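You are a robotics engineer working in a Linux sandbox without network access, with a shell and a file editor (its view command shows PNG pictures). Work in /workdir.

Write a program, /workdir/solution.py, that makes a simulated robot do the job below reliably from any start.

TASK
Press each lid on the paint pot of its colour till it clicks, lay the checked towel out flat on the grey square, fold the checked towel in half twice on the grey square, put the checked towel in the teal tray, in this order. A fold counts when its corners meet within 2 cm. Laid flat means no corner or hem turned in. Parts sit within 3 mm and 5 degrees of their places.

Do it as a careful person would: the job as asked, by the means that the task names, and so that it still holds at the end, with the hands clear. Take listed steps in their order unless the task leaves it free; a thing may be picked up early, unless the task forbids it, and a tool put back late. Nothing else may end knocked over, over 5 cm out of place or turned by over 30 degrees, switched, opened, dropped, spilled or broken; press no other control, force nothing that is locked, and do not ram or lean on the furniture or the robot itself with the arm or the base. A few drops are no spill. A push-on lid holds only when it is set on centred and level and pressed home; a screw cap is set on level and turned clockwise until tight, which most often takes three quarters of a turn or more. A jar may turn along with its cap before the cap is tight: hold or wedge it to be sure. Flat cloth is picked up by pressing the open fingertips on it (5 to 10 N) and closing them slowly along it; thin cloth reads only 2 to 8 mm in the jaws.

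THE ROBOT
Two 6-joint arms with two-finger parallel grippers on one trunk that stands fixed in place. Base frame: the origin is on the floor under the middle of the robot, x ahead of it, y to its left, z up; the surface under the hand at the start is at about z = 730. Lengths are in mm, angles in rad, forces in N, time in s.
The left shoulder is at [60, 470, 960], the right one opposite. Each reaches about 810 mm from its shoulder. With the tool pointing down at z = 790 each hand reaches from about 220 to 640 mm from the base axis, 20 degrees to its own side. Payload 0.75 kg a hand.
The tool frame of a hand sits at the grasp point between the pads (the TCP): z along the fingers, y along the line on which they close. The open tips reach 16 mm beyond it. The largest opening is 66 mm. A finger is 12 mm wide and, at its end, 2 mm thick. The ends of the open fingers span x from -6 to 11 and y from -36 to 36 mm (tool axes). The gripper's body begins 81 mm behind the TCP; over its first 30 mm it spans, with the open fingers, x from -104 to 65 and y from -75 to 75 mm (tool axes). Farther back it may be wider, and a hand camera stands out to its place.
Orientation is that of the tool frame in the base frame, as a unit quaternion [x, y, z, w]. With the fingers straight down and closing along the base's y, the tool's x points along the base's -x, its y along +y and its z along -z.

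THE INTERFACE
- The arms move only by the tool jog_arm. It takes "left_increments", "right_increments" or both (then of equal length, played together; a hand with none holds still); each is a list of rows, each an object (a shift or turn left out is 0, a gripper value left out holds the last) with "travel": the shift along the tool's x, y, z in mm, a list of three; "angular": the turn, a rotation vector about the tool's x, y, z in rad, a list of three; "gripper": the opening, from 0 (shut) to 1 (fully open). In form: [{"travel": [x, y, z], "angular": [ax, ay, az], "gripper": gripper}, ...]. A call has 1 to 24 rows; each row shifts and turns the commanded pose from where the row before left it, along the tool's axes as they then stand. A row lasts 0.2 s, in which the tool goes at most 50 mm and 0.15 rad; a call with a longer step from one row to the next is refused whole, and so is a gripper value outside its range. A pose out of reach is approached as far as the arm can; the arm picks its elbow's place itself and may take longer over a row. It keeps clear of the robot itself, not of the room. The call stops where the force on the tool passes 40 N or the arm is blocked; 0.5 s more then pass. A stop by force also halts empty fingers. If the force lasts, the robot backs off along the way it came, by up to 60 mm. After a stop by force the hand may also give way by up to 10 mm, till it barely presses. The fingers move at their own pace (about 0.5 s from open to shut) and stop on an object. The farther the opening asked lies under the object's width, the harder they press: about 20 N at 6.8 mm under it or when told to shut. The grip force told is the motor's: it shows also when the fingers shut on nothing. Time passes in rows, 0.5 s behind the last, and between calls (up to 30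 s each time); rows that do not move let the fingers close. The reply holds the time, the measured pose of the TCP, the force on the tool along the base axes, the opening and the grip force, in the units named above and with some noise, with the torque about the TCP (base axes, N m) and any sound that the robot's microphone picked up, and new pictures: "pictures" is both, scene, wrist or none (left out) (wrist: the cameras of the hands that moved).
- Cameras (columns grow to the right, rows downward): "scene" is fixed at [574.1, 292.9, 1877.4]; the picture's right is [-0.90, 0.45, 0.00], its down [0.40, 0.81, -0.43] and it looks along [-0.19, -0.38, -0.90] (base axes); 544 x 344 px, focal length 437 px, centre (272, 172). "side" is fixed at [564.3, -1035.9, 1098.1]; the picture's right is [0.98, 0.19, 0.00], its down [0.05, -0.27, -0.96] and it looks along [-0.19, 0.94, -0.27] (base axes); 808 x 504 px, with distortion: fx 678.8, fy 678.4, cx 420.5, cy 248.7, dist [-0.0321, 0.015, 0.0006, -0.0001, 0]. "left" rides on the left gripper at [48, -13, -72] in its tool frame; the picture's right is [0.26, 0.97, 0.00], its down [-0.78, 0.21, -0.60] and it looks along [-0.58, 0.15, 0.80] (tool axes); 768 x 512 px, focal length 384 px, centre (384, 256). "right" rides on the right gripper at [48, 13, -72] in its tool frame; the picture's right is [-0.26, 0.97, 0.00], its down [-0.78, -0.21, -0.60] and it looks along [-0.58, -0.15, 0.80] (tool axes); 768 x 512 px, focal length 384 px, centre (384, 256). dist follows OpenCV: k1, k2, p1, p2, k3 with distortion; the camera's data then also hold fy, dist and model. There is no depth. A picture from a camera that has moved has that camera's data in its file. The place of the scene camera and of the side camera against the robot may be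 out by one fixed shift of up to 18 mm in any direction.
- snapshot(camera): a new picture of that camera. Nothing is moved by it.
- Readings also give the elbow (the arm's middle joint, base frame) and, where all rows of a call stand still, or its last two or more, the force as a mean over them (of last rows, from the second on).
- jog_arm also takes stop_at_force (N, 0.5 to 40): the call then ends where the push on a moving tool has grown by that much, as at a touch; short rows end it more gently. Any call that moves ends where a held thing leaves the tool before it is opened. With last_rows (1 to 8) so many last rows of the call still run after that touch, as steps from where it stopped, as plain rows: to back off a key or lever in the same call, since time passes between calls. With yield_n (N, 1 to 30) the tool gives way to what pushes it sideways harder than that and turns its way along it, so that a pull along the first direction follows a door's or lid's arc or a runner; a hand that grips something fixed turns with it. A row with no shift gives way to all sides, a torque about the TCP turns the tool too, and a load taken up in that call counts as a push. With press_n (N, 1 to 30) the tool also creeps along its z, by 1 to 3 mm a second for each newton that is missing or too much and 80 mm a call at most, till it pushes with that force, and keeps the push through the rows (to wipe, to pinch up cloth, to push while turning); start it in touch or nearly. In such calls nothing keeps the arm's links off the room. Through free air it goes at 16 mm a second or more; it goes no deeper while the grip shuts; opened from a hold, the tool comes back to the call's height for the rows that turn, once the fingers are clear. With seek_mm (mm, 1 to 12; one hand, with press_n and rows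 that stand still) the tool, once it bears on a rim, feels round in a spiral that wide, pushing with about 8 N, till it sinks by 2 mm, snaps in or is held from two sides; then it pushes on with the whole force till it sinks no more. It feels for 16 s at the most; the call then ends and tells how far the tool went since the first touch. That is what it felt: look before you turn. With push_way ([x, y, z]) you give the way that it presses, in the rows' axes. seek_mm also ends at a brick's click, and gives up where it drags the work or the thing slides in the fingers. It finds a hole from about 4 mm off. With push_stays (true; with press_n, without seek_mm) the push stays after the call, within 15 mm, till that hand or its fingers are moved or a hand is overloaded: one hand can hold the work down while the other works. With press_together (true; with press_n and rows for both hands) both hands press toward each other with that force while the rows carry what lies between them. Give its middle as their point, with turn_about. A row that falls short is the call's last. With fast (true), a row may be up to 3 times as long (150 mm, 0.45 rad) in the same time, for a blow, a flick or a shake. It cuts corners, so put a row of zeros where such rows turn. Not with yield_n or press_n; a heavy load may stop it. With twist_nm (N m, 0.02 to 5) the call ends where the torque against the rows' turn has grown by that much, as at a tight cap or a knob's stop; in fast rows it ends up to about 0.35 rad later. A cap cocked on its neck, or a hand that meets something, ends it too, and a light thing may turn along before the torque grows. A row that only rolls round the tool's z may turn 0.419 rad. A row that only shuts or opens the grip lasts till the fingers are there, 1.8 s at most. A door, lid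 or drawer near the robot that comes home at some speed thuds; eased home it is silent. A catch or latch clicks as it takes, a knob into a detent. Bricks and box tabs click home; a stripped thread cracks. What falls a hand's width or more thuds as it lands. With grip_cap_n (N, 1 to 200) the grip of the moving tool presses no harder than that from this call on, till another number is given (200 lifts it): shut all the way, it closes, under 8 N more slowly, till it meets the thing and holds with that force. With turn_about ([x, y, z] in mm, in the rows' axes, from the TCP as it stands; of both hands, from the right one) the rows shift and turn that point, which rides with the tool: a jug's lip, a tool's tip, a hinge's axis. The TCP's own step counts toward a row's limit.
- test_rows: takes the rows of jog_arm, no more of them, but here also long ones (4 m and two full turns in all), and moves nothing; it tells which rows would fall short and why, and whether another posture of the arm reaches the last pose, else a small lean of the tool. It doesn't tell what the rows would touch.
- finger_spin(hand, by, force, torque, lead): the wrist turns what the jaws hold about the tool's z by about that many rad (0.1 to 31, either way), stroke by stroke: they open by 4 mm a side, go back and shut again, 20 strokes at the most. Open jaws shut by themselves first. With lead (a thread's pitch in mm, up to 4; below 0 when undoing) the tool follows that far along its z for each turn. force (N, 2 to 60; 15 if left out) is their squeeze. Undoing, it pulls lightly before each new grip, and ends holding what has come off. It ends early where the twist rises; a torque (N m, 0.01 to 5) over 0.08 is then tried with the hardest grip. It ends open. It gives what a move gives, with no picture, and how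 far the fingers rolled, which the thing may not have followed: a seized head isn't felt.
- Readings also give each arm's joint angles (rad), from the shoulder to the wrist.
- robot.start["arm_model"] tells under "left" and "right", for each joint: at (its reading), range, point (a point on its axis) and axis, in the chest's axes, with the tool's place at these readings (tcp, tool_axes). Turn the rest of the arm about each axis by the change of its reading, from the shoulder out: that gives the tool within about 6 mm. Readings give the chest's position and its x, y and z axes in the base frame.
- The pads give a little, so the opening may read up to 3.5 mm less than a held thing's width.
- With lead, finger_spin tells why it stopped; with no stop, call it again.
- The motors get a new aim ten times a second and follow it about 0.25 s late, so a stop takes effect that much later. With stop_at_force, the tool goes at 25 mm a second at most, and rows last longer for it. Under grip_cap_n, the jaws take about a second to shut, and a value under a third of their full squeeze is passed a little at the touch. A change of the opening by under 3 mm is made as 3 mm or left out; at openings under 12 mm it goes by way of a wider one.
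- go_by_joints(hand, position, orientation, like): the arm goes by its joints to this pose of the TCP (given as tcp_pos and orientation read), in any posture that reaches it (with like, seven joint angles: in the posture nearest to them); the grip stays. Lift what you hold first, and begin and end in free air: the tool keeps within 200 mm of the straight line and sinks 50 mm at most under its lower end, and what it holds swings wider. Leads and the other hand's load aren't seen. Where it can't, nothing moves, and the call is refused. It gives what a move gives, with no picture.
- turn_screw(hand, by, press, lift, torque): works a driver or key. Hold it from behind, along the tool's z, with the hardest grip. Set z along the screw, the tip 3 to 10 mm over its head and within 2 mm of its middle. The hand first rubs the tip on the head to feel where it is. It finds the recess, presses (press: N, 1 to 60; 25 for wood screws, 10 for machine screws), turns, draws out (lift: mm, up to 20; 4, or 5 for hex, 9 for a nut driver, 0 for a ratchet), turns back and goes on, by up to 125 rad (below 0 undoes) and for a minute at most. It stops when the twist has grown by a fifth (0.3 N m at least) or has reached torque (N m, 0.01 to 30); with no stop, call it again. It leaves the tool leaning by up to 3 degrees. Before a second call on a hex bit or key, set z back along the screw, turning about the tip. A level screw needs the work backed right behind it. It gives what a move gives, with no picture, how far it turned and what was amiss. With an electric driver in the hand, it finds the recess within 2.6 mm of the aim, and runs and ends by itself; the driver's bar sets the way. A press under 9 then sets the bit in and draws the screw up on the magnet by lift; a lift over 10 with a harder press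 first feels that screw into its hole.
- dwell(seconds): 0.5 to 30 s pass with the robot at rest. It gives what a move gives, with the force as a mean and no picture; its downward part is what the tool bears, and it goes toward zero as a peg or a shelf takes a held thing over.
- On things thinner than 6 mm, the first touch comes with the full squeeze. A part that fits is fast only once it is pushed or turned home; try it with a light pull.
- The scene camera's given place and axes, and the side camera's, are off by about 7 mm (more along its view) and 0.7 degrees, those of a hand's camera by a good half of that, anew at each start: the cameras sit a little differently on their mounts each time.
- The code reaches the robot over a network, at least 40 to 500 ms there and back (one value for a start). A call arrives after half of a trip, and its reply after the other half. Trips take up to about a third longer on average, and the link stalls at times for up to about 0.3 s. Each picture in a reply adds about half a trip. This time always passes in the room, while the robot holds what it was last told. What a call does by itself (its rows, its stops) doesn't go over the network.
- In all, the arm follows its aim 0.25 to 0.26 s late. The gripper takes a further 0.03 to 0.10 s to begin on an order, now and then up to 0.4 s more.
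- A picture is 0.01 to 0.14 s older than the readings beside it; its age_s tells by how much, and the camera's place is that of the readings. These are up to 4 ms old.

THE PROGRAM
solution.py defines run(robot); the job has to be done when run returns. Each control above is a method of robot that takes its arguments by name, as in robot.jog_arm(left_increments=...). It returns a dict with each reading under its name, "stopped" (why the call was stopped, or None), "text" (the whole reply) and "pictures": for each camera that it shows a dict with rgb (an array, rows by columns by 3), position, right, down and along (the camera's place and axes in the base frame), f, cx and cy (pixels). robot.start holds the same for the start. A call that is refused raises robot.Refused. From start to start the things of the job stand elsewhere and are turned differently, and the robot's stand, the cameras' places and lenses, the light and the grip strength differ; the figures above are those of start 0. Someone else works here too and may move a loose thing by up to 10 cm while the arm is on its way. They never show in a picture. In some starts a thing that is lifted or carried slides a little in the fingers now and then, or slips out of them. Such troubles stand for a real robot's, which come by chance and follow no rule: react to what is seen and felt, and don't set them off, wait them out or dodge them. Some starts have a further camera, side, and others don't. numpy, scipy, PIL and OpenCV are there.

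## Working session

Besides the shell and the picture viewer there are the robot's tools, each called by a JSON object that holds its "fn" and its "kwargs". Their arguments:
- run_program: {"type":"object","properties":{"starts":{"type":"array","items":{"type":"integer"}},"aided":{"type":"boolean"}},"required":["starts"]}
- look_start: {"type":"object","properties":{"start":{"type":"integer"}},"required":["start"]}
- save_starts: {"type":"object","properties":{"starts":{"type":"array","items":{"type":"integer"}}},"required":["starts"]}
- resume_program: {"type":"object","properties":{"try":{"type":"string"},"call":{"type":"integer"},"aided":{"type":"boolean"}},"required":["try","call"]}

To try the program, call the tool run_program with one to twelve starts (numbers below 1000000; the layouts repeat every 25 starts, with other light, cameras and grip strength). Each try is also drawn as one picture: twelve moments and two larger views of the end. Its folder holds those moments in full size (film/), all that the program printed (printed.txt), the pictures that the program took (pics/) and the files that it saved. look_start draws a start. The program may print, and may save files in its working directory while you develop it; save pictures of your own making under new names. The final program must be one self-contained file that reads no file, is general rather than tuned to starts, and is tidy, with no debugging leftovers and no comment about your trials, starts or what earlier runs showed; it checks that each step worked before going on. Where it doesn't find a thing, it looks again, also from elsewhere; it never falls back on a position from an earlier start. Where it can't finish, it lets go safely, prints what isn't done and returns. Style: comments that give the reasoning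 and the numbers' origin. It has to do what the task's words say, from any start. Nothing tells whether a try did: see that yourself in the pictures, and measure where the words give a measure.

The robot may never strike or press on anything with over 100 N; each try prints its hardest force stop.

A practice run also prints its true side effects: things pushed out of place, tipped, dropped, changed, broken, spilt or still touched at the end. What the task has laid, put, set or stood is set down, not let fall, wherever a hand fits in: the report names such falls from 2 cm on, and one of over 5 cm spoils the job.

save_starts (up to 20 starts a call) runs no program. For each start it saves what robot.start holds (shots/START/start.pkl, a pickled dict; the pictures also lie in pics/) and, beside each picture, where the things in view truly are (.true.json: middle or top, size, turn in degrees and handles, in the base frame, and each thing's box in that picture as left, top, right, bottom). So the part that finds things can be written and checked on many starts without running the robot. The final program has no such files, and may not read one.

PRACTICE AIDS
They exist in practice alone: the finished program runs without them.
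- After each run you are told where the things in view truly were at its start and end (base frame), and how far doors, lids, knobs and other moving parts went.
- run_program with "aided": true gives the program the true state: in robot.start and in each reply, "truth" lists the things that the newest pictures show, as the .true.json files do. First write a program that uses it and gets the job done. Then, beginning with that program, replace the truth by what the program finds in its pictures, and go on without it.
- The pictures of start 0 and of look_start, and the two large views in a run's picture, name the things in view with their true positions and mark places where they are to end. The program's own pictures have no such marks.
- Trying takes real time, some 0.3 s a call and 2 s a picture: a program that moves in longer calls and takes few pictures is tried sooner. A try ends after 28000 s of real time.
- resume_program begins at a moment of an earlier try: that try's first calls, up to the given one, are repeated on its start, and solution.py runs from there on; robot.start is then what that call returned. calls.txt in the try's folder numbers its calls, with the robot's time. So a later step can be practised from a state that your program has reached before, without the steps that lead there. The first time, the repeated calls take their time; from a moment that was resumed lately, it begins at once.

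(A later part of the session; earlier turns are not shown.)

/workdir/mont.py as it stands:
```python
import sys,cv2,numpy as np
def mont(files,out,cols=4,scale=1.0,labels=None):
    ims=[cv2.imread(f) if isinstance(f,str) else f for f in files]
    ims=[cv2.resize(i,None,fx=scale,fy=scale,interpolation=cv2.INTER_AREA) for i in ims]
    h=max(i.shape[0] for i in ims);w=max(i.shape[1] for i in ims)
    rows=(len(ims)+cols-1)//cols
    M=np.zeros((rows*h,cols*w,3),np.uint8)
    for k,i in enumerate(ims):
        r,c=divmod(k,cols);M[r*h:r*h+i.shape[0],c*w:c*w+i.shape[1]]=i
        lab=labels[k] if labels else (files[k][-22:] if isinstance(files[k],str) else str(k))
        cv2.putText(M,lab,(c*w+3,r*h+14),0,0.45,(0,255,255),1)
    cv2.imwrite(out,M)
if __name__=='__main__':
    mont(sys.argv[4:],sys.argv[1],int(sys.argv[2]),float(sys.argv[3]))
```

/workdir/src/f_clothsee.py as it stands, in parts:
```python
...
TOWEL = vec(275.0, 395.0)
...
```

{"fn": "run_program", "kwargs": {"starts": [100,102,103,105,107,108,112,114,117,119,123,124], "aided": true}}

```text
start 100: the program ran to its end; ended at 722 s after 424 calls; force stops 0; side effects: none; picture: runs/075_start100/film.png
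truly, at the start (base frame, mm): four-pot paint set middle [411.0, -517.0, 750.0], turned -90.0 degrees; blue paint lid middle [272.0, -402.0, 735.0], turned -98.0 degrees; yellow paint lid middle [425.0, -298.0, 735.0], turned 15.0 degrees; purple paint lid middle [397.0, -446.0, 735.0], turned -85.0 degrees; orange paint lid middle [451.0, -447.0, 735.0], turned 83.0 degrees; checked towel middle [320.0, -221.0, 747.0], its own corners [[232.0, -80.0, 749.0], [248.0, -161.0, 731.0], [428.0, -328.0, 731.0], [377.0, -182.0, 746.0]], 28% lying open; grey square top [430.0, 195.0, 730.0], turned -90.0 degrees; towel tray top [572.0, -260.0, 734.0], turned -90.0 degrees; teal tray middle [572.0, -260.0, 742.0], turned -90.0 degrees
truly, at the end (base frame, mm): four-pot paint set middle [411.0, -517.0, 750.0], turned -90.0 degrees; blue paint lid middle [272.0, -402.0, 735.0], turned -98.0 degrees; yellow paint lid middle [425.0, -298.0, 735.0], turned 15.0 degrees; purple paint lid middle [397.0, -446.0, 735.0], turned -85.0 degrees; orange paint lid middle [451.0, -447.0, 735.0], turned 83.0 degrees; checked towel middle [350.0, 129.0, 734.0], its own corners [[250.0, -87.0, 732.0], [478.0, -45.0, 731.0], [452.0, 346.0, 734.0], [231.0, 298.0, 743.0]], 85% lying open; grey square top [430.0, 195.0, 730.0], turned -90.0 degrees; towel tray top [572.0, -260.0, 734.0], turned -90.0 degrees; yellow t-shirt middle [397.0, 599.0, 782.0], its own corners (two of the hem, then the upper outer ends) [[494.0, 630.0, 779.0], [491.0, 566.0, 785.0], [425.0, 544.0, 780.0], [418.0, 655.0, 780.0]], the middle of its top edge [496.0, 600.0, 777.0], 27% lying open; folded yellow t-shirt middle [415.0, 593.0, 760.0], turned -89.0 degrees; folded yellow t-shirt middle [410.0, 597.0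, 740.0], turned -91.0 degrees; teal tray middle [572.0, -260.0, 742.0], turned -90.0 degrees
time cap

start 102: the program ran to its end; ended at 798 s after 444 calls; force stops 0; side effects: none; picture: runs/075_start102/film.png
truly, at the start (base frame, mm): four-pot paint set middle [375.0, -524.0, 750.0], turned -86.0 degrees; blue paint lid middle [330.0, -379.0, 735.0], turned -172.0 degrees; yellow paint lid middle [613.0, -474.0, 735.0], turned -150.0 degrees; purple paint lid middle [273.0, -433.0, 735.0], turned 169.0 degrees; orange paint lid middle [446.0, -455.0, 735.0], turned 79.0 degrees; checked towel middle [399.0, -216.0, 749.0], its own corners [[352.0, -98.0, 731.0], [325.0, -181.0, 731.0], [498.0, -315.0, 735.0], [427.0, -222.0, 786.0]], 24% lying open; grey square top [480.0, 195.0, 730.0], turned -90.0 degrees; towel tray top [588.0, -212.0, 734.0], turned -77.0 degrees; teal tray middle [588.0, -212.0, 742.0], turned -77.0 degrees
truly, at the end (base frame, mm): four-pot paint set middle [375.0, -524.0, 750.0], turned -86.0 degrees; blue paint lid middle [330.0, -379.0, 735.0], turned -172.0 degrees; yellow paint lid middle [613.0, -474.0, 735.0], turned -150.0 degrees; purple paint lid middle [273.0, -433.0, 735.0], turned 169.0 degrees; orange paint lid middle [446.0, -455.0, 735.0], turned 79.0 degrees; checked towel middle [336.0, 140.0, 734.0], its own corners [[459.0, -61.0, 738.0], [242.0, -41.0, 743.0], [237.0, 342.0, 734.0], [461.0, 332.0, 732.0]], 84% lying open; grey square top [480.0, 195.0, 730.0], turned -90.0 degrees; towel tray top [588.0, -212.0, 734.0], turned -77.0 degrees; teal tray middle [588.0, -212.0, 742.0], turned -77.0 degrees
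time cap

start 103: the program ran to its end; ended at 768 s after 449 calls; force stops 1, the hardest at 40 N; side effects: none; picture: runs/075_start103/film.png
truly, at the start (base frame, mm): four-pot paint set middle [448.0, -371.0, 750.0], turned -88.0 degrees; blue paint lid middle [410.0, -449.0, 735.0], turned -44.0 degrees; yellow paint lid middle [282.0, -402.0, 735.0], turned 35.0 degrees; purple paint lid middle [263.0, -271.0, 735.0], turned -177.0 degrees; orange paint lid middle [469.0, -273.0, 735.0], turned -80.0 degrees; checked towel middle [346.0, -118.0, 747.0], its own corners [[270.0, 24.0, 749.0], [266.0, -66.0, 731.0], [480.0, -183.0, 731.0], [465.0, -134.0, 733.0]], 24% lying open; grey square top [480.0, 295.0, 730.0], turned -90.0 degrees; towel tray top [622.0, -160.0, 734.0], turned -90.0 degrees; teal tray middle [622.0, -160.0, 742.0], turned -90.0 degrees
truly, at the end (base frame, mm): four-pot paint set middle [448.0, -371.0, 750.0], turned -88.0 degrees; blue paint lid middle [410.0, -449.0, 735.0], turned -44.0 degrees; yellow paint lid middle [282.0, -402.0, 735.0], turned 35.0 degrees; purple paint lid middle [263.0, -271.0, 735.0], turned -177.0 degrees; orange paint lid middle [469.0, -273.0, 735.0], turned -80.0 degrees; checked towel middle [385.0, 209.0, 732.0], its own corners [[506.0, 415.0, 732.0], [245.0, 391.0, 744.0], [258.0, 3.0, 734.0], [526.0, 32.0, 736.0]], 98% lying open; grey square top [480.0, 295.0, 730.0], turned -90.0 degrees; towel tray top [622.0, -160.0, 734.0], turned -90.0 degrees; teal tray middle [622.0, -160.0, 742.0], turned -90.0 degrees
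truly, parts that move: second window handle turns from 0 (shut) to 90 (open) degrees: 0 at the start, 0 to 0 on the way, 0 at the end
time cap

start 105: the program ran to its end; ended at 757 s after 366 calls; force stops 0; side effects: none; picture: runs/075_start105/film.png
truly, at the start (base frame, mm): four-pot paint set middle [348.0, -509.0, 750.0], turned -90.0 degrees; blue paint lid middle [296.0, -439.0, 735.0], turned 49.0 degrees; yellow paint lid middle [639.0, -464.0, 735.0], turned -133.0 degrees; purple paint lid middle [258.0, -295.0, 735.0], turned -173.0 degrees; orange paint lid middle [451.0, -328.0, 735.0], turned -91.0 degrees; checked towel middle [313.0, -244.0, 750.0], its own corners [[232.0, -110.0, 737.0], [254.0, -179.0, 731.0], [419.0, -339.0, 731.0], [367.0, -207.0, 773.0]], 24% lying open; grey square top [480.0, 195.0, 730.0], turned -90.0 degrees; towel tray top [622.0, -260.0, 734.0], turned -90.0 degrees; teal tray middle [622.0, -260.0, 742.0], turned -90.0 degrees
truly, at the end (base frame, mm): four-pot paint set middle [348.0, -509.0, 750.0], turned -90.0 degrees; blue paint lid middle [296.0, -439.0, 735.0], turned 49.0 degrees; yellow paint lid middle [639.0, -464.0, 735.0], turned -133.0 degrees; purple paint lid middle [255.0, -293.0, 735.0], turned -163.0 degrees; orange paint lid middle [451.0, -328.0, 735.0], turned -91.0 degrees; checked towel middle [315.0, 407.0, 750.0], its own corners [[310.0, 374.0, 734.0], [357.0, 422.0, 739.0], [341.0, 395.0, 731.0], [348.0, 324.0, 739.0]], 17% lying open; grey square top [480.0, 195.0, 730.0], turned -90.0 degrees; towel tray top [622.0, -260.0, 734.0], turned -90.0 degrees; teal tray middle [622.0, -260.0, 742.0], turned -90.0 degrees
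truly, parts that move: second window handle turns from 0 (shut) to 90 (open) degrees: 0 at the start, 0 to 0 on the way, 0 at the end
time cap

start 107: the program ran to its end; ended at 426 s after 231 calls; force stops 0; side effects: brush towel on the floor; picture: runs/075_start107/film.png
truly, at the start (base frame, mm): four-pot paint set middle [353.0, -509.0, 750.0], turned 84.0 degrees; blue paint lid middle [451.0, -340.0, 735.0], turned -171.0 degrees; yellow paint lid middle [591.0, -421.0, 735.0], turned -179.0 degrees; purple paint lid middle [278.0, -368.0, 735.0], turned -104.0 degrees; orange paint lid middle [537.0, -446.0, 735.0], turned -166.0 degrees; checked towel middle [414.0, -204.0, 753.0], its own corners [[381.0, -91.0, 735.0], [340.0, -146.0, 731.0], [488.0, -338.0, 746.0], [411.0, -164.0, 755.0]], 21% lying open; grey square top [480.0, 195.0, 730.0], turned -90.0 degrees; towel tray top [604.0, -170.0, 734.0], turned -86.0 degrees; teal tray middle [604.0, -170.0, 742.0], turned -86.0 degrees
truly, at the end (base frame, mm): four-pot paint set middle [353.0, -509.0, 750.0], turned 84.0 degrees; blue paint lid middle [451.0, -340.0, 735.0], turned -171.0 degrees; yellow paint lid middle [591.0, -421.0, 735.0], turned -179.0 degrees; purple paint lid middle [278.0, -368.0, 735.0], turned -104.0 degrees; orange paint lid middle [537.0, -446.0, 735.0], turned -166.0 degrees; checked towel middle [161.0, 408.0, 10.0], its own corners [[98.0, 451.0, 19.0], [55.0, 266.0, 7.0], [161.0, 582.0, 1.0], [371.0, 410.0, 5.0]], 48% lying open; grey square top [480.0, 195.0, 730.0], turned -90.0 degrees; towel tray top [604.0, -170.0, 734.0], turned -86.0 degrees
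the towel is not to be seen

start 108: the program ran to its end; ended at 758 s after 417 calls; force stops 0; side effects: none; picture: runs/075_start108/film.png
truly, at the start (base frame, mm): four-pot paint set middle [543.0, -447.0, 750.0], turned -88.0 degrees; blue paint lid middle [339.0, -496.0, 735.0], turned 86.0 degrees; yellow paint lid middle [502.0, -310.0, 735.0], turned 79.0 degrees; purple paint lid middle [357.0, -427.0, 735.0], turned -39.0 degrees; orange paint lid middle [508.0, -377.0, 735.0], turned 49.0 degrees; checked towel middle [386.0, -189.0, 748.0], its own corners [[302.0, -46.0, 733.0], [334.0, -117.0, 731.0], [462.0, -287.0, 731.0], [511.0, -155.0, 735.0]], 31% lying open; grey square top [530.0, 245.0, 730.0], turned -90.0 degrees; towel tray top [669.0, -221.0, 734.0], turned -91.0 degrees
truly, at the end (base frame, mm): four-pot paint set middle [543.0, -447.0, 750.0], turned -88.0 degrees; blue paint lid middle [339.0, -496.0, 735.0], turned 86.0 degrees; yellow paint lid middle [502.0, -310.0, 735.0], turned 79.0 degrees; purple paint lid middle [357.0, -427.0, 735.0], turned -39.0 degrees; orange paint lid middle [508.0, -377.0, 735.0], turned 49.0 degrees; checked towel middle [358.0, 365.0, 746.0], its own corners [[321.0, 250.0, 733.0], [394.0, 357.0, 759.0], [320.0, 446.0, 734.0], [381.0, 222.0, 731.0]], 24% lying open; grey square top [530.0, 245.0, 730.0], turned -90.0 degrees; towel tray top [669.0, -221.0, 734.0], turned -91.0 degrees; teal tray middle [669.0, -221.0, 742.0], turned -91.0 degrees
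truly, parts that move: second window handle turns from 0 (shut) to 90 (open) degrees: 0 at the start, 0 to 0 on the way, 0 at the end
time cap

start 112: the program ran to its end; ended at 737 s after 423 calls; force stops 0; side effects: none; picture: runs/075_start112/film.png
truly, at the start (base frame, mm): four-pot paint set middle [407.0, -412.0, 750.0], turned -93.0 degrees; blue paint lid middle [276.0, -254.0, 735.0], turned -167.0 degrees; yellow paint lid middle [586.0, -374.0, 735.0], turned 3.0 degrees; purple paint lid middle [265.0, -330.0, 735.0], turned -83.0 degrees; orange paint lid middle [389.0, -330.0, 735.0], turned 174.0 degrees; checked towel middle [397.0, -138.0, 749.0], its own corners [[312.0, -3.0, 731.0], [325.0, -77.0, 731.0], [477.0, -234.0, 766.0], [524.0, -145.0, 735.0]], 26% lying open; grey square top [480.0, 295.0, 730.0], turned -90.0 degrees; towel tray top [600.0, -105.0, 734.0], turned -93.0 degrees; teal tray middle [600.0, -105.0, 742.0], turned -93.0 degrees
truly, at the end (base frame, mm): four-pot paint set middle [407.0, -412.0, 750.0], turned -93.0 degrees; blue paint lid middle [276.0, -254.0, 735.0], turned -167.0 degrees; yellow paint lid middle [586.0, -374.0, 735.0], turned 3.0 degrees; purple paint lid middle [265.0, -330.0, 735.0], turned -83.0 degrees; orange paint lid middle [389.0, -330.0, 735.0], turned 174.0 degrees; checked towel middle [322.0, 337.0, 742.0], its own corners [[315.0, 526.0, 734.0], [300.0, 427.0, 731.0], [229.0, 206.0, 740.0], [266.0, 160.0, 731.0]], 36% lying open; grey square top [480.0, 295.0, 730.0], turned -90.0 degrees; towel tray top [600.0, -105.0, 734.0], turned -93.0 degrees
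time cap

start 114: the program ran to its end; ended at 43 s after 17 calls; force stops 0; side effects: none; picture: runs/075_start114/film.png
truly, at the start (base frame, mm): four-pot paint set middle [410.0, -523.0, 750.0], turned -87.0 degrees; blue paint lid middle [469.0, -427.0, 735.0], turned 21.0 degrees; yellow paint lid middle [355.0, -430.0, 735.0], turned -168.0 degrees; purple paint lid middle [290.0, -451.0, 735.0], turned -146.0 degrees; orange paint lid middle [585.0, -454.0, 735.0], turned 126.0 degrees; checked towel middle [315.0, -229.0, 753.0], its own corners [[273.0, -120.0, 731.0], [234.0, -178.0, 734.0], [425.0, -334.0, 735.0], [308.0, -216.0, 749.0]], 20% lying open; grey square top [480.0, 195.0, 730.0], turned -90.0 degrees; towel tray top [587.0, -218.0, 734.0], turned -95.0 degrees; teal tray middle [587.0, -218.0, 742.0], turned -95.0 degrees
truly, at the end (base frame, mm): four-pot paint set middle [410.0, -523.0, 750.0], turned -87.0 degrees; blue paint lid middle [469.0, -427.0, 735.0], turned 21.0 degrees; yellow paint lid middle [355.0, -430.0, 735.0], turned -168.0 degrees; purple paint lid middle [290.0, -451.0, 735.0], turned -146.0 degrees; orange paint lid middle [585.0, -454.0, 735.0], turned 126.0 degrees; checked towel middle [315.0, -229.0, 753.0], its own corners [[273.0, -120.0, 731.0], [234.0, -178.0, 734.0], [425.0, -334.0, 735.0], [308.0, -216.0, 749.0]], 20% lying open; grey square top [480.0, 195.0, 730.0], turned -90.0 degrees; towel tray top [587.0, -218.0, 734.0], turned -95.0 degrees; folded yellow t-shirt middle [465.0, 593.0, 760.0], turned -89.0 degrees; yellow t-shirt middle [447.0, 599.0, 782.0], its own corners (two of the hem, then the upper outer ends) [[544.0, 630.0, 779.0], [541.0, 565.0, 785.0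], [475.0, 543.0, 780.0], [469.0, 655.0, 780.0]], the middle of its top edge [546.0, 600.0, 777.0], 27% lying open; folded yellow t-shirt middle [460.0, 597.0, 740.0], turned -91.0 degrees; teal tray middle [587.0, -218.0, 742.0], turned -95.0 degrees
the left hand's camera does not make out the square's grid

start 117: the program ran to its end; ended at 791 s after 405 calls; force stops 0; side effects: none; picture: runs/075_start117/film.png
truly, at the start (base frame, mm): four-pot paint set middle [442.0, -465.0, 750.0], turned -89.0 degrees; blue paint lid middle [400.0, -359.0, 735.0], turned -155.0 degrees; yellow paint lid middle [497.0, -361.0, 735.0], turned -157.0 degrees; purple paint lid middle [627.0, -438.0, 735.0], turned -14.0 degrees; orange paint lid middle [515.0, -291.0, 735.0], turned 179.0 degrees; checked towel middle [466.0, -189.0, 752.0], its own corners [[375.0, -65.0, 742.0], [398.0, -132.0, 731.0], [563.0, -302.0, 757.0], [577.0, -128.0, 746.0]], 29% lying open; grey square top [530.0, 245.0, 730.0], turned -90.0 degrees; towel tray top [667.0, -243.0, 734.0], turned -89.0 degrees
truly, at the end (base frame, mm): four-pot paint set middle [442.0, -465.0, 750.0], turned -89.0 degrees; blue paint lid middle [400.0, -359.0, 735.0], turned -155.0 degrees; yellow paint lid middle [497.0, -361.0, 735.0], turned -157.0 degrees; purple paint lid middle [627.0, -438.0, 735.0], turned -14.0 degrees; orange paint lid middle [508.0, -287.0, 735.0], turned 171.0 degrees; checked towel middle [398.0, 169.0, 733.0], its own corners [[544.0, 356.0, 737.0], [272.0, 357.0, 731.0], [264.0, -21.0, 743.0], [481.0, 83.0, 739.0]], 82% lying open; grey square top [530.0, 245.0, 730.0], turned -90.0 degrees; towel tray top [667.0, -243.0, 734.0], turned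 -89.0 degrees; teal tray middle [667.0, -243.0, 742.0], turned -89.0 degrees
truly, parts that move: second window handle turns from 0 (shut) to 90 (open) degrees: 0 at the start, 0 to 0 on the way, 0 at the end
time cap

start 119: the program ran to its end; ended at 902 s after 522 calls; force stops 0; side effects: none; picture: runs/075_start119/film.png
truly, at the start (base frame, mm): four-pot paint set middle [422.0, -415.0, 750.0], turned 97.0 degrees; blue paint lid middle [265.0, -396.0, 735.0], turned -23.0 degrees; yellow paint lid middle [500.0, -303.0, 735.0], turned 83.0 degrees; purple paint lid middle [276.0, -300.0, 735.0], turned 163.0 degrees; orange paint lid middle [336.0, -336.0, 735.0], turned 75.0 degrees; checked towel middle [338.0, -115.0, 749.0], its own corners [[246.0, 4.0, 735.0], [278.0, -72.0, 731.0], [421.0, -219.0, 731.0], [455.0, -75.0, 734.0]], 27% lying open; grey square top [480.0, 295.0, 730.0], turned -90.0 degrees; towel tray top [588.0, -90.0, 734.0], turned -94.0 degrees; teal tray middle [588.0, -90.0, 742.0], turned -94.0 degrees
truly, at the end (base frame, mm): four-pot paint set middle [422.0, -415.0, 750.0], turned 97.0 degrees; blue paint lid middle [265.0, -396.0, 735.0], turned -23.0 degrees; yellow paint lid middle [500.0, -303.0, 735.0], turned 83.0 degrees; purple paint lid middle [276.0, -300.0, 735.0], turned 163.0 degrees; orange paint lid middle [336.0, -336.0, 735.0], turned 75.0 degrees; checked towel middle [580.0, -71.0, 740.0], its own corners [[643.0, -167.0, 735.0], [636.0, -165.0, 738.0], [620.0, -175.0, 735.0], [634.0, -171.0, 735.0]], 25% lying open; grey square top [480.0, 295.0, 730.0], turned -90.0 degrees; towel tray top [588.0, -90.0, 734.0], turned -94.0 degrees; yellow t-shirt middle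 [447.0, 699.0, 782.0], its own corners (two of the hem, then the upper outer ends) [[544.0, 730.0, 779.0], [541.0, 665.0, 785.0], [475.0, 643.0, 780.0], [469.0, 755.0, 780.0]], the middle of its top edge [546.0, 700.0, 777.0], 27% lying open; folded yellow t-shirt middle [465.0, 693.0, 760.0], turned -89.0 degrees; folded yellow t-shirt middle [460.0, 697.0, 740.0], turned -91.0 degrees; teal tray middle [588.0, -90.0, 742.0], turned -94.0 degrees
truly, parts that move: second window handle turns from 0 (shut) to 90 (open) degrees: 0 at the start, 0 to 0 on the way, 0 at the end
DONE 901.2

start 123: the program ran to its end; ended at 830 s after 468 calls; force stops 0; side effects: none; picture: runs/075_start123/film.png
truly, at the start (base frame, mm): four-pot paint set middle [387.0, -367.0, 750.0], turned -105.0 degrees; blue paint lid middle [331.0, -265.0, 735.0], turned -172.0 degrees; yellow paint lid middle [540.0, -304.0, 735.0], turned 102.0 degrees; purple paint lid middle [342.0, -174.0, 735.0], turned 37.0 degrees; orange paint lid middle [596.0, -364.0, 735.0], turned 131.0 degrees; checked towel middle [367.0, -84.0, 749.0], its own corners [[272.0, 28.0, 731.0], [284.0, -21.0, 731.0], [474.0, -173.0, 731.0], [376.0, -51.0, 770.0]], 24% lying open; grey square top [530.0, 345.0, 730.0], turned -90.0 degrees; towel tray top [624.0, -70.0, 734.0], turned -79.0 degrees; teal tray middle [624.0, -70.0, 742.0], turned -79.0 degrees
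truly, at the end (base frame, mm): four-pot paint set middle [387.0, -367.0, 750.0], turned -105.0 degrees; blue paint lid middle [331.0, -265.0, 735.0], turned -172.0 degrees; yellow paint lid middle [540.0, -304.0, 735.0], turned 102.0 degrees; purple paint lid middle [342.0, -174.0, 735.0], turned 37.0 degrees; orange paint lid middle [596.0, -364.0, 735.0], turned 131.0 degrees; checked towel middle [318.0, 291.0, 739.0], its own corners [[391.0, 240.0, 737.0], [257.0, 81.0, 745.0], [244.0, 448.0, 735.0], [413.0, 484.0, 739.0]], 41% lying open; grey square top [530.0, 345.0, 730.0], turned -90.0 degrees; towel tray top [624.0, -70.0, 734.0], turned -79.0 degrees; teal tray middle [624.0, -70.0, 742.0], turned -79.0 degrees
time cap

start 124: the program ran to its end; ended at 728 s after 369 calls; force stops 0; side effects: none; picture: runs/075_start124/film.png
truly, at the start (base frame, mm): four-pot paint set middle [503.0, -464.0, 750.0], turned -87.0 degrees; blue paint lid middle [405.0, -380.0, 735.0], turned 53.0 degrees; yellow paint lid middle [680.0, -406.0, 735.0], turned 15.0 degrees; purple paint lid middle [300.0, -290.0, 735.0], turned -74.0 degrees; orange paint lid middle [266.0, -386.0, 735.0], turned 135.0 degrees; checked towel middle [311.0, -143.0, 748.0], its own corners [[212.0, -44.0, 731.0], [255.0, -104.0, 731.0], [420.0, -222.0, 731.0], [313.0, -104.0, 741.0]], 22% lying open; grey square top [480.0, 245.0, 730.0], turned -90.0 degrees; towel tray top [569.0, -151.0, 734.0], turned -90.0 degrees; teal tray middle [569.0, -151.0, 742.0], turned -90.0 degrees
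truly, at the end (base frame, mm): four-pot paint set middle [503.0, -464.0, 750.0], turned -87.0 degrees; blue paint lid middle [405.0, -380.0, 735.0], turned 53.0 degrees; yellow paint lid middle [680.0, -406.0, 735.0], turned 15.0 degrees; purple paint lid middle [300.0, -290.0, 735.0], turned -74.0 degrees; orange paint lid middle [266.0, -386.0, 735.0], turned 135.0 degrees; checked towel middle [321.0, 320.0, 744.0], its own corners [[224.0, 164.0, 744.0], [246.0, 226.0, 731.0], [322.0, 412.0, 731.0], [337.0, 510.0, 743.0]], 39% lying open; grey square top [480.0, 245.0, 730.0], turned -90.0 degrees; towel tray top [569.0, -151.0, 734.0], turned -90.0 degrees; teal tray middle [569.0, -151.0, 742.0], turned -90.0 degrees
time cap
```

```bash
cd /workdir && cat > seq.py <<'E'
import sys,glob,re
# compact story of each start of a run
for d in sorted(glob.glob(f'/workdir/runs/{sys.argv[1]}_start*')):
    if len(sys.argv)>2 and d.split('start')[1] not in sys.argv[2].split(','): continue
    out=[]; t=0; n=0
    for l in open(d+'/log.txt'):
        m=re.search(r't=(\d+)/',l)
        if m: t=m.group(1)
        w=l.split()
        if not w: continue
        if w[0]=='OUTLINE': n=w[1]
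        if w[0]=='HEMS': out.append(f'\n  t{t} #{n} a{w[1]} h{w[2]}:')
        if w[0]=='TIP': out.append(('C' if 'Corner' in l else 'T')+('h' if 'hem' in l else ''))
        if w[0]=='PINCH': out.append(f'{w[1][0].upper()}{w[-2]}')
        if w[0]=='TAUT': out.append('taut'+w[1])
        if w[0]=='EARS': out.append('EARS')
        if w[0]=='EAR': out.append(f'#{n}'+l[4:].strip().replace('True','1').replace('False','0').replace("'Corner'",'C').replace("'Tip'",'T').replace(', ',','))
        if w[0]=='LAY': out.append('LAY'+('near' if w[1]=='True' else 'far')+' b%s f%s'%(w[-3],w[-1]))
        if w[0]=='PULL': out.append('PULL %.0f/%.0f'%(float(w[-3]),float(w[-1])))
        if w[0] in('DRAG','NEAR','UNFINISHED','ALLDONE'): out.append(l.strip()[:60])
        if w[0]=='HALFWAY': out.append(f'\n  t{t} #{n} FOLD')
        if w[0]=='PAIRS': out.append(l[6:].strip().replace(', ',','))
        if 'STOP' in l and 'left the tool' not in l and 'touch' not in l: out.append('[STOP %s]'%l.split('STOP')[1].strip()[:25])
        if ' TOWEL ' in l and w[2] in('step0',): out.append('->'+l.split(']]')[1].split()[0])
    print(d.split('/')[-1],' '.join(out))
E
python3 seq.py 075
```

```text
075_start100 
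  t59 #27 a0.29 h0: T L7.8 ->0.29 
  t103 #50 a0.29 h0: T L2.5 T R2.8 taut409 EARS #931 [(325,T,0)] [] Th L3.4 taut328 LAYnear b10 f30 ->0.39 
  t232 #125 a0.37 h0: C L2.5 T R2.2 taut437 EARS #1711 [(312,C,0)] [] Ch L2.5 taut328 LAYnear b10 f30 ->0.4 
  t365 #204 a0.4 h0: C L2.5 T R4.5 taut335 EARS #2451 [(327,T,0)] [(135,1)] C L0.0 C L0.0 C L2.2 [STOP the arm was blocked (hand] #2740 [] [(99,1)] ->0.39 
  t492 #283 a0.38 h0: C L2.8 T R14.0 taut434 EARS #3261 [(349,C,0),(350,T,0)] [(190,1)] C L2.5 #3420 [(336,C,0),(338,T,0)] [] Ch L2.5 taut317 LAYnear b10 f30 ->0.8 
  t638 #373 a0.82 h1: Ch L2.2 Th R0.0 Th R3.1 taut324 LAYnear b10 f30 ->0.85 UNFINISHED time cap step3 [231,226,385,391,477,422]
075_start102 
  t54 #23 a0.26 h0: T L5.2 ->0.35 
  t95 #45 a0.35 h0: T L2.5 T R3.2 taut382 EARS #901 [(311,T,0)] [] Th L3.5 taut305 LAYnear b20 f30 ->0.38 
  t235 #123 a0.37 h0: C L2.8 T R2.5 taut432 EARS #1651 [(329,C,0)] [] Ch L2.5 taut326 LAYnear b20 f30 ->0.5 
  t371 #199 a0.5 h0: C L2.5 T R4.5 taut315 EARS #2391 [(373,C,0)] [] Ch L2.5 taut388 LAYnear b20 f30 ->0.48 
  t506 #276 a0.46 h0: C L2.2 C R2.5 taut445 EARS #3191 [(355,C,1)] [(186,0)] Ch L2.5 taut348 LAYnear b10 f30 ->0.82 
  t641 #353 a0.82 h1: Ch L2.5 Ch R2.5 taut358 LAYfar b10 f30 ->0.94 
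  t719 #397 a0.95 h1: Ch L2.2 Ch R2.2 taut350 LAYnear b20 f30 ->0.84 UNFINISHED time cap step3 [217,224,393,383,460,432]
075_start103 
  t51 #23 a0.23 h0: C L4.1 ->0.33 
  t92 #46 a0.33 h0: T L2.3 C R2.7 taut447 EARS #891 [(328,C,1)] [] Ch L2.3 taut336 LAYnear b10 f30 ->0.98 
  t222 #124 a0.99 h2: DRAG ->0.98 
  t243 #137 FOLD L2.3 R2.2 step1 [29,6,394,392,391,395] L2.3 step2 [30,30,41,33,11,56] [STOP the force on the tool pas] R12.2 step3 [31,31,41,33,11,58] 
  t365 #212 a0.27 h0: C L4.9 ->0.22 
  t403 #234 a0.21 h0: T L3.4 ->0.43 
  t451 #260 a0.43 h0: C L2.7 T R2.9 taut438 EARS #3021 [(323,C,1)] [] Ch L2.5 taut327 LAYnear b20 f30 ->0.89 
  t582 #337 a0.89 h1: NEAR ->0.92 
  t604 #350 a0.92 h1: NEAR ->0.93 
  t625 #363 a0.92 h1: Ch L2.5 Ch R2.3 taut330 LAYfar b10 f0 ->0.9 
  t698 #404 a0.9 h1: Ch L2.5 Ch R2.5 taut342 LAYnear b20 f30 ->0.98 UNFINISHED time cap step3 [262,269,383,388,480,455]
075_start105 
  t69 #27 a0.27 h0: T L4.6 ->0.32 
  t118 #49 a0.3 h0: T L3.2 T R2.9 taut435 EARS #931 [(333,C,0)] [(184,0)] Ch L2.4 taut326 LAYnear b20 f30 ->0.66 
  t276 #127 a0.66 h0: C L2.7 ->0.47 
  t327 #152 a0.48 h0: C L2.9 T R2.8 taut436 EARS #1971 [(316,C,1)] [(223,0)] Ch L2.4 taut309 LAYnear b20 f30 ->0.76 
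  t484 #231 a0.77 h1: Ch L2.5 Ch R2.2 taut350 LAYfar b10 f30 ->0.98 
  t572 #274 a0.98 h2: PULL 9/-4 ->0.99 
  t617 #294 FOLD L2.2 R2.2 step1 [9,12,394,392,400,386] L2.9 step2 [144,11,41,190,49,184] 
  t715 #344 a0.29 h0: T L9.9 ->0.17 UNFINISHED time cap step3 [67,71,63,32,37,98]
075_start107 
  t54 #23 a0.24 h0: T L5.5 ->0.34 
  t93 #43 a0.36 h0: T L2.6 T R2.6 taut431 EARS #841 [(321,C,1)] [] Ch L2.3 taut321 LAYnear b20 f30 ->0.85 
  t228 #120 a0.84 h1: Ch L2.6 Ch R2.6 taut330 LAYfar b10 f30 ->0.81 [STOP the arm was blocked; the ] 
  t309 #163 a0.82 h0: C L0.0 C L2.6 C R2.6 taut438 EARS ->0.48 UNFINISHED the towel is not to be seen step3 [190,271,276,333,146,347]
075_start108 
  t53 #23 a0.33 h0: T L5.8 ->0.3 
  t92 #45 a0.29 h0: T L2.4 C R2.4 taut393 EARS #901 [(299,C,1)] [] Ch L2.4 taut339 LAYnear b20 f30 ->0.39 
  t233 #124 a0.37 h0: C L2.7 ->0.42 
  t281 #149 a0.42 h0: C L2.7 T R3.4 taut420 EARS #1911 [(304,C,0)] [] Ch L2.4 taut301 LAYnear b10 f30 ->0.86 
  t413 #223 a0.85 h1: Ch L2.4 Ch R2.4 taut344 LAYfar b10 f10 ->0.91 
  t490 #266 a0.9 h1: Ch L2.4 Ch R2.4 taut338 LAYnear b20 f30 ->0.95 
  t562 #308 a0.96 h2: PULL 18/-5 ->0.99 
  t601 #328 a0.99 h2: DRAG ->0.98 
  t629 #343 FOLD L2.4 R2.7 step1 [9,22,396,394,403,387] L3.4 step2 [23,23,22,20,21,5] 
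  t716 #393 a0.26 h0: T L2.4 ->0.24 UNFINISHED time cap step3 [132,232,66,118,196,138]
075_start112 
  t63 #27 a0.28 h0: T L4.3 ->0.3 
  t100 #49 a0.29 h0: T L2.5 T R3.1 taut380 EARS #901 [(420,C,0)] [] Ch L2.5 taut427 LAYnear b20 f0 ->0.37 
  t235 #130 a0.35 h0: C L2.5 C R2.5 taut447 EARS #1741 [(323,C,0)] [] Ch L2.8 taut340 LAYnear b10 f0 ->0.48 
  t370 #208 a0.49 h0: C L2.8 ->0.34 
  t416 #233 a0.35 h0: T L2.5 C R2.8 taut411 EARS #2751 [(426,C,0)] [] Ch L2.5 taut446 LAYnear b10 f0 ->0.45 
  t552 #317 a0.43 h0: C L0.0 C L2.8 C R2.5 taut425 EARS #3671 [(328,C,0)] [] Ch L2.5 taut323 LAYnear b20 f0 ->0.37 
  t696 #399 a0.36 h0: T L2.8 ->0.36 UNFINISHED time cap step3 [100,59,369,232,331,269]
075_start114 UNFINISHED the left hand's camera does not make out the squa step3 [69,166,103,246,262,84]
075_start117 
  t58 #23 a0.32 h0: T L8.7 ->0.34 
  t101 #45 a0.32 h0: C L3.3 ->0.34 
  t150 #70 a0.33 h0: C L3.0 ->0.42 
  t208 #97 a0.41 h0: C L2.7 T R2.4 taut452 EARS #1391 [(354,C,0)] [] Ch L2.4 taut360 LAYnear b10 f30 ->0.46 
  t357 #176 a0.46 h0: C L2.7 ->0.27 
  t405 #201 a0.27 h0: T L4.2 ->0.35 
  t455 #226 a0.35 h0: C L0.0 T L4.2 ->0.36 
  t519 #257 a0.39 h0: C L4.5 T R5.4 taut376 EARS #2981 [] [] ->0.45 
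  t617 #309 a0.47 h0: C L2.4 T R3.3 taut438 EARS #3501 [(324,C,0)] [(174,1)] C L2.4 #3660 [(321,C,0)] [] Ch L2.7 taut329 LAYnear b10 f30 ->0.82 UNFINISHED time cap step3 [272,240,280,378,469,344]
075_start119 
  t55 #25 a0.29 h0: T L3.0 ->0.33 
  t92 #47 a0.32 h0: C L3.0 ->0.41 
  t139 #72 a0.41 h0: C L3.0 C R2.7 taut445 EARS #1141 [(329,C,0)] [(225,1)] C L0.0 C L2.7 #1380 [(328,C,0)] [] Ch L2.7 taut328 LAYnear b10 f0 ->0.67 
  t309 #173 a0.67 h0: C L2.7 C R2.3 taut443 EARS #2161 [] [] ->0.57 
  t402 #229 a0.57 h1: NEAR ->0.6 
  t425 #242 a0.61 h1: Th L2.7 Ch R2.3 taut346 LAYnear b20 f0 ->0.76 
  t500 #285 a0.76 h2: NEAR ->0.75 
  t526 #300 a0.76 h2: Ch L2.7 Ch R2.7 taut341 LAYfar b10 f0 ->0.78 
  t600 #342 a0.78 h2: PULL 53/24 ->0.81 
  t634 #362 a0.82 h2: PULL 42/21 ->0.93 
  t668 #382 a0.94 h2: PULL 23/-4 ->0.94 
  t707 #404 a0.93 h2: PULL 19/7 ->0.99 
  t740 #424 FOLD 
  t761 #436 FOLD L2.3 R2.3 step1 [11,10,393,398,398,393] L4.2 step2 [8,9,2,10,11,7] R8.4 step3 [7,14,9,19,24,7] ALLDONE 901.2 step3 [7,14,9,19,24,7]
075_start123 
  t53 #23 a0.25 h0: T L3.8 ->0.29 
  t90 #45 a0.28 h0: T L2.7 C R2.5 taut442 EARS #881 [(332,C,0)] [(193,0)] Ch L2.3 taut340 LAYnear b10 f0 ->0.45 
  t227 #123 a0.44 h0: C L2.5 ->0.37 
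  t272 #148 a0.38 h0: C L2.5 C R2.9 taut453 EARS #1901 [(321,C,1)] [(219,1)] Ch L2.1 taut328 LAYnear b20 f0 ->0.89 
  t404 #225 a0.91 h1: NEAR ->0.8 
  t427 #238 a0.81 h1: Ch L2.5 Ch R2.7 taut337 LAYfar b20 f0 ->0.72 
  t503 #280 a0.69 h0: C L2.5 C R0.0 C R2.1 taut440 EARS #3321 [(324,C,0)] [] Ch L2.3 taut327 LAYnear b10 f0 ->0.41 
  t648 #366 a0.4 h0: T L2.9 ->0.48 
  t695 #388 a0.49 h0: C L2.5 C R2.3 taut436 EARS #4321 [(323,T,0)] [] Th L1.9 taut326 LAYnear b10 f0 ->0.41 UNFINISHED time cap step3 [208,172,244,367,254,432]
075_start124 
  t72 #31 a0.22 h0: T L0.0 T L0.0 T L3.6 ->0.34 
  t161 #69 a0.33 h0: C L0.0 T L2.1 ->0.38 
  t228 #102 a0.38 h0: C L2.3 ->0.36 
  t267 #121 a0.35 h0: C L4.4 ->0.31 
  t314 #146 a0.32 h0: T L3.4 C R2.1 taut397 EARS #1901 [(366,C,1)] [] Ch L2.3 taut350 LAYnear b20 f30 ->0.91 
  t465 #226 a0.92 h1: Ch L2.3 Ch R2.6 taut340 LAYfar b20 f0 ->0.79 
  t541 #268 a0.8 h0: C L2.6 C R2.9 taut443 EARS #3101 [(330,C,0)] [] Ch L2.6 taut323 LAYnear b10 f30 ->0.53 
  t680 #342 a0.53 h0: C L2.6 ->0.39 UNFINISHED time cap step3 [67,99,363,200,266,298]
```

```bash
cd /workdir && cat > earsheet.py <<'E'
import sys,glob,re
from mont import mont
fs=[];ls=[]
for d in sorted(glob.glob(f'/workdir/runs/{sys.argv[1]}_start*')):
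    n=0; pend=[]
    for l in open(d+'/log.txt'):
        w=l.split()
        if not w: continue
        if w[0]=='OUTLINE': n=int(w[1])
        if w[0]=='EAR': fs.append(f'{d}/o{n:03d}.png'); ls.append(d[-3:]+f' #{n} '+w[1][0]); pend.append(len(ls)-1)
        if ' TOWEL step0' in l:
            for k in pend: ls[k]+=' ->'+l.split(']]')[1].split()[0]
            pend=[]
mont(fs,'/workdir/tmp/m.png',7,0.5,ls)
E
python3 earsheet.py 075
```

```text
(no output)
```

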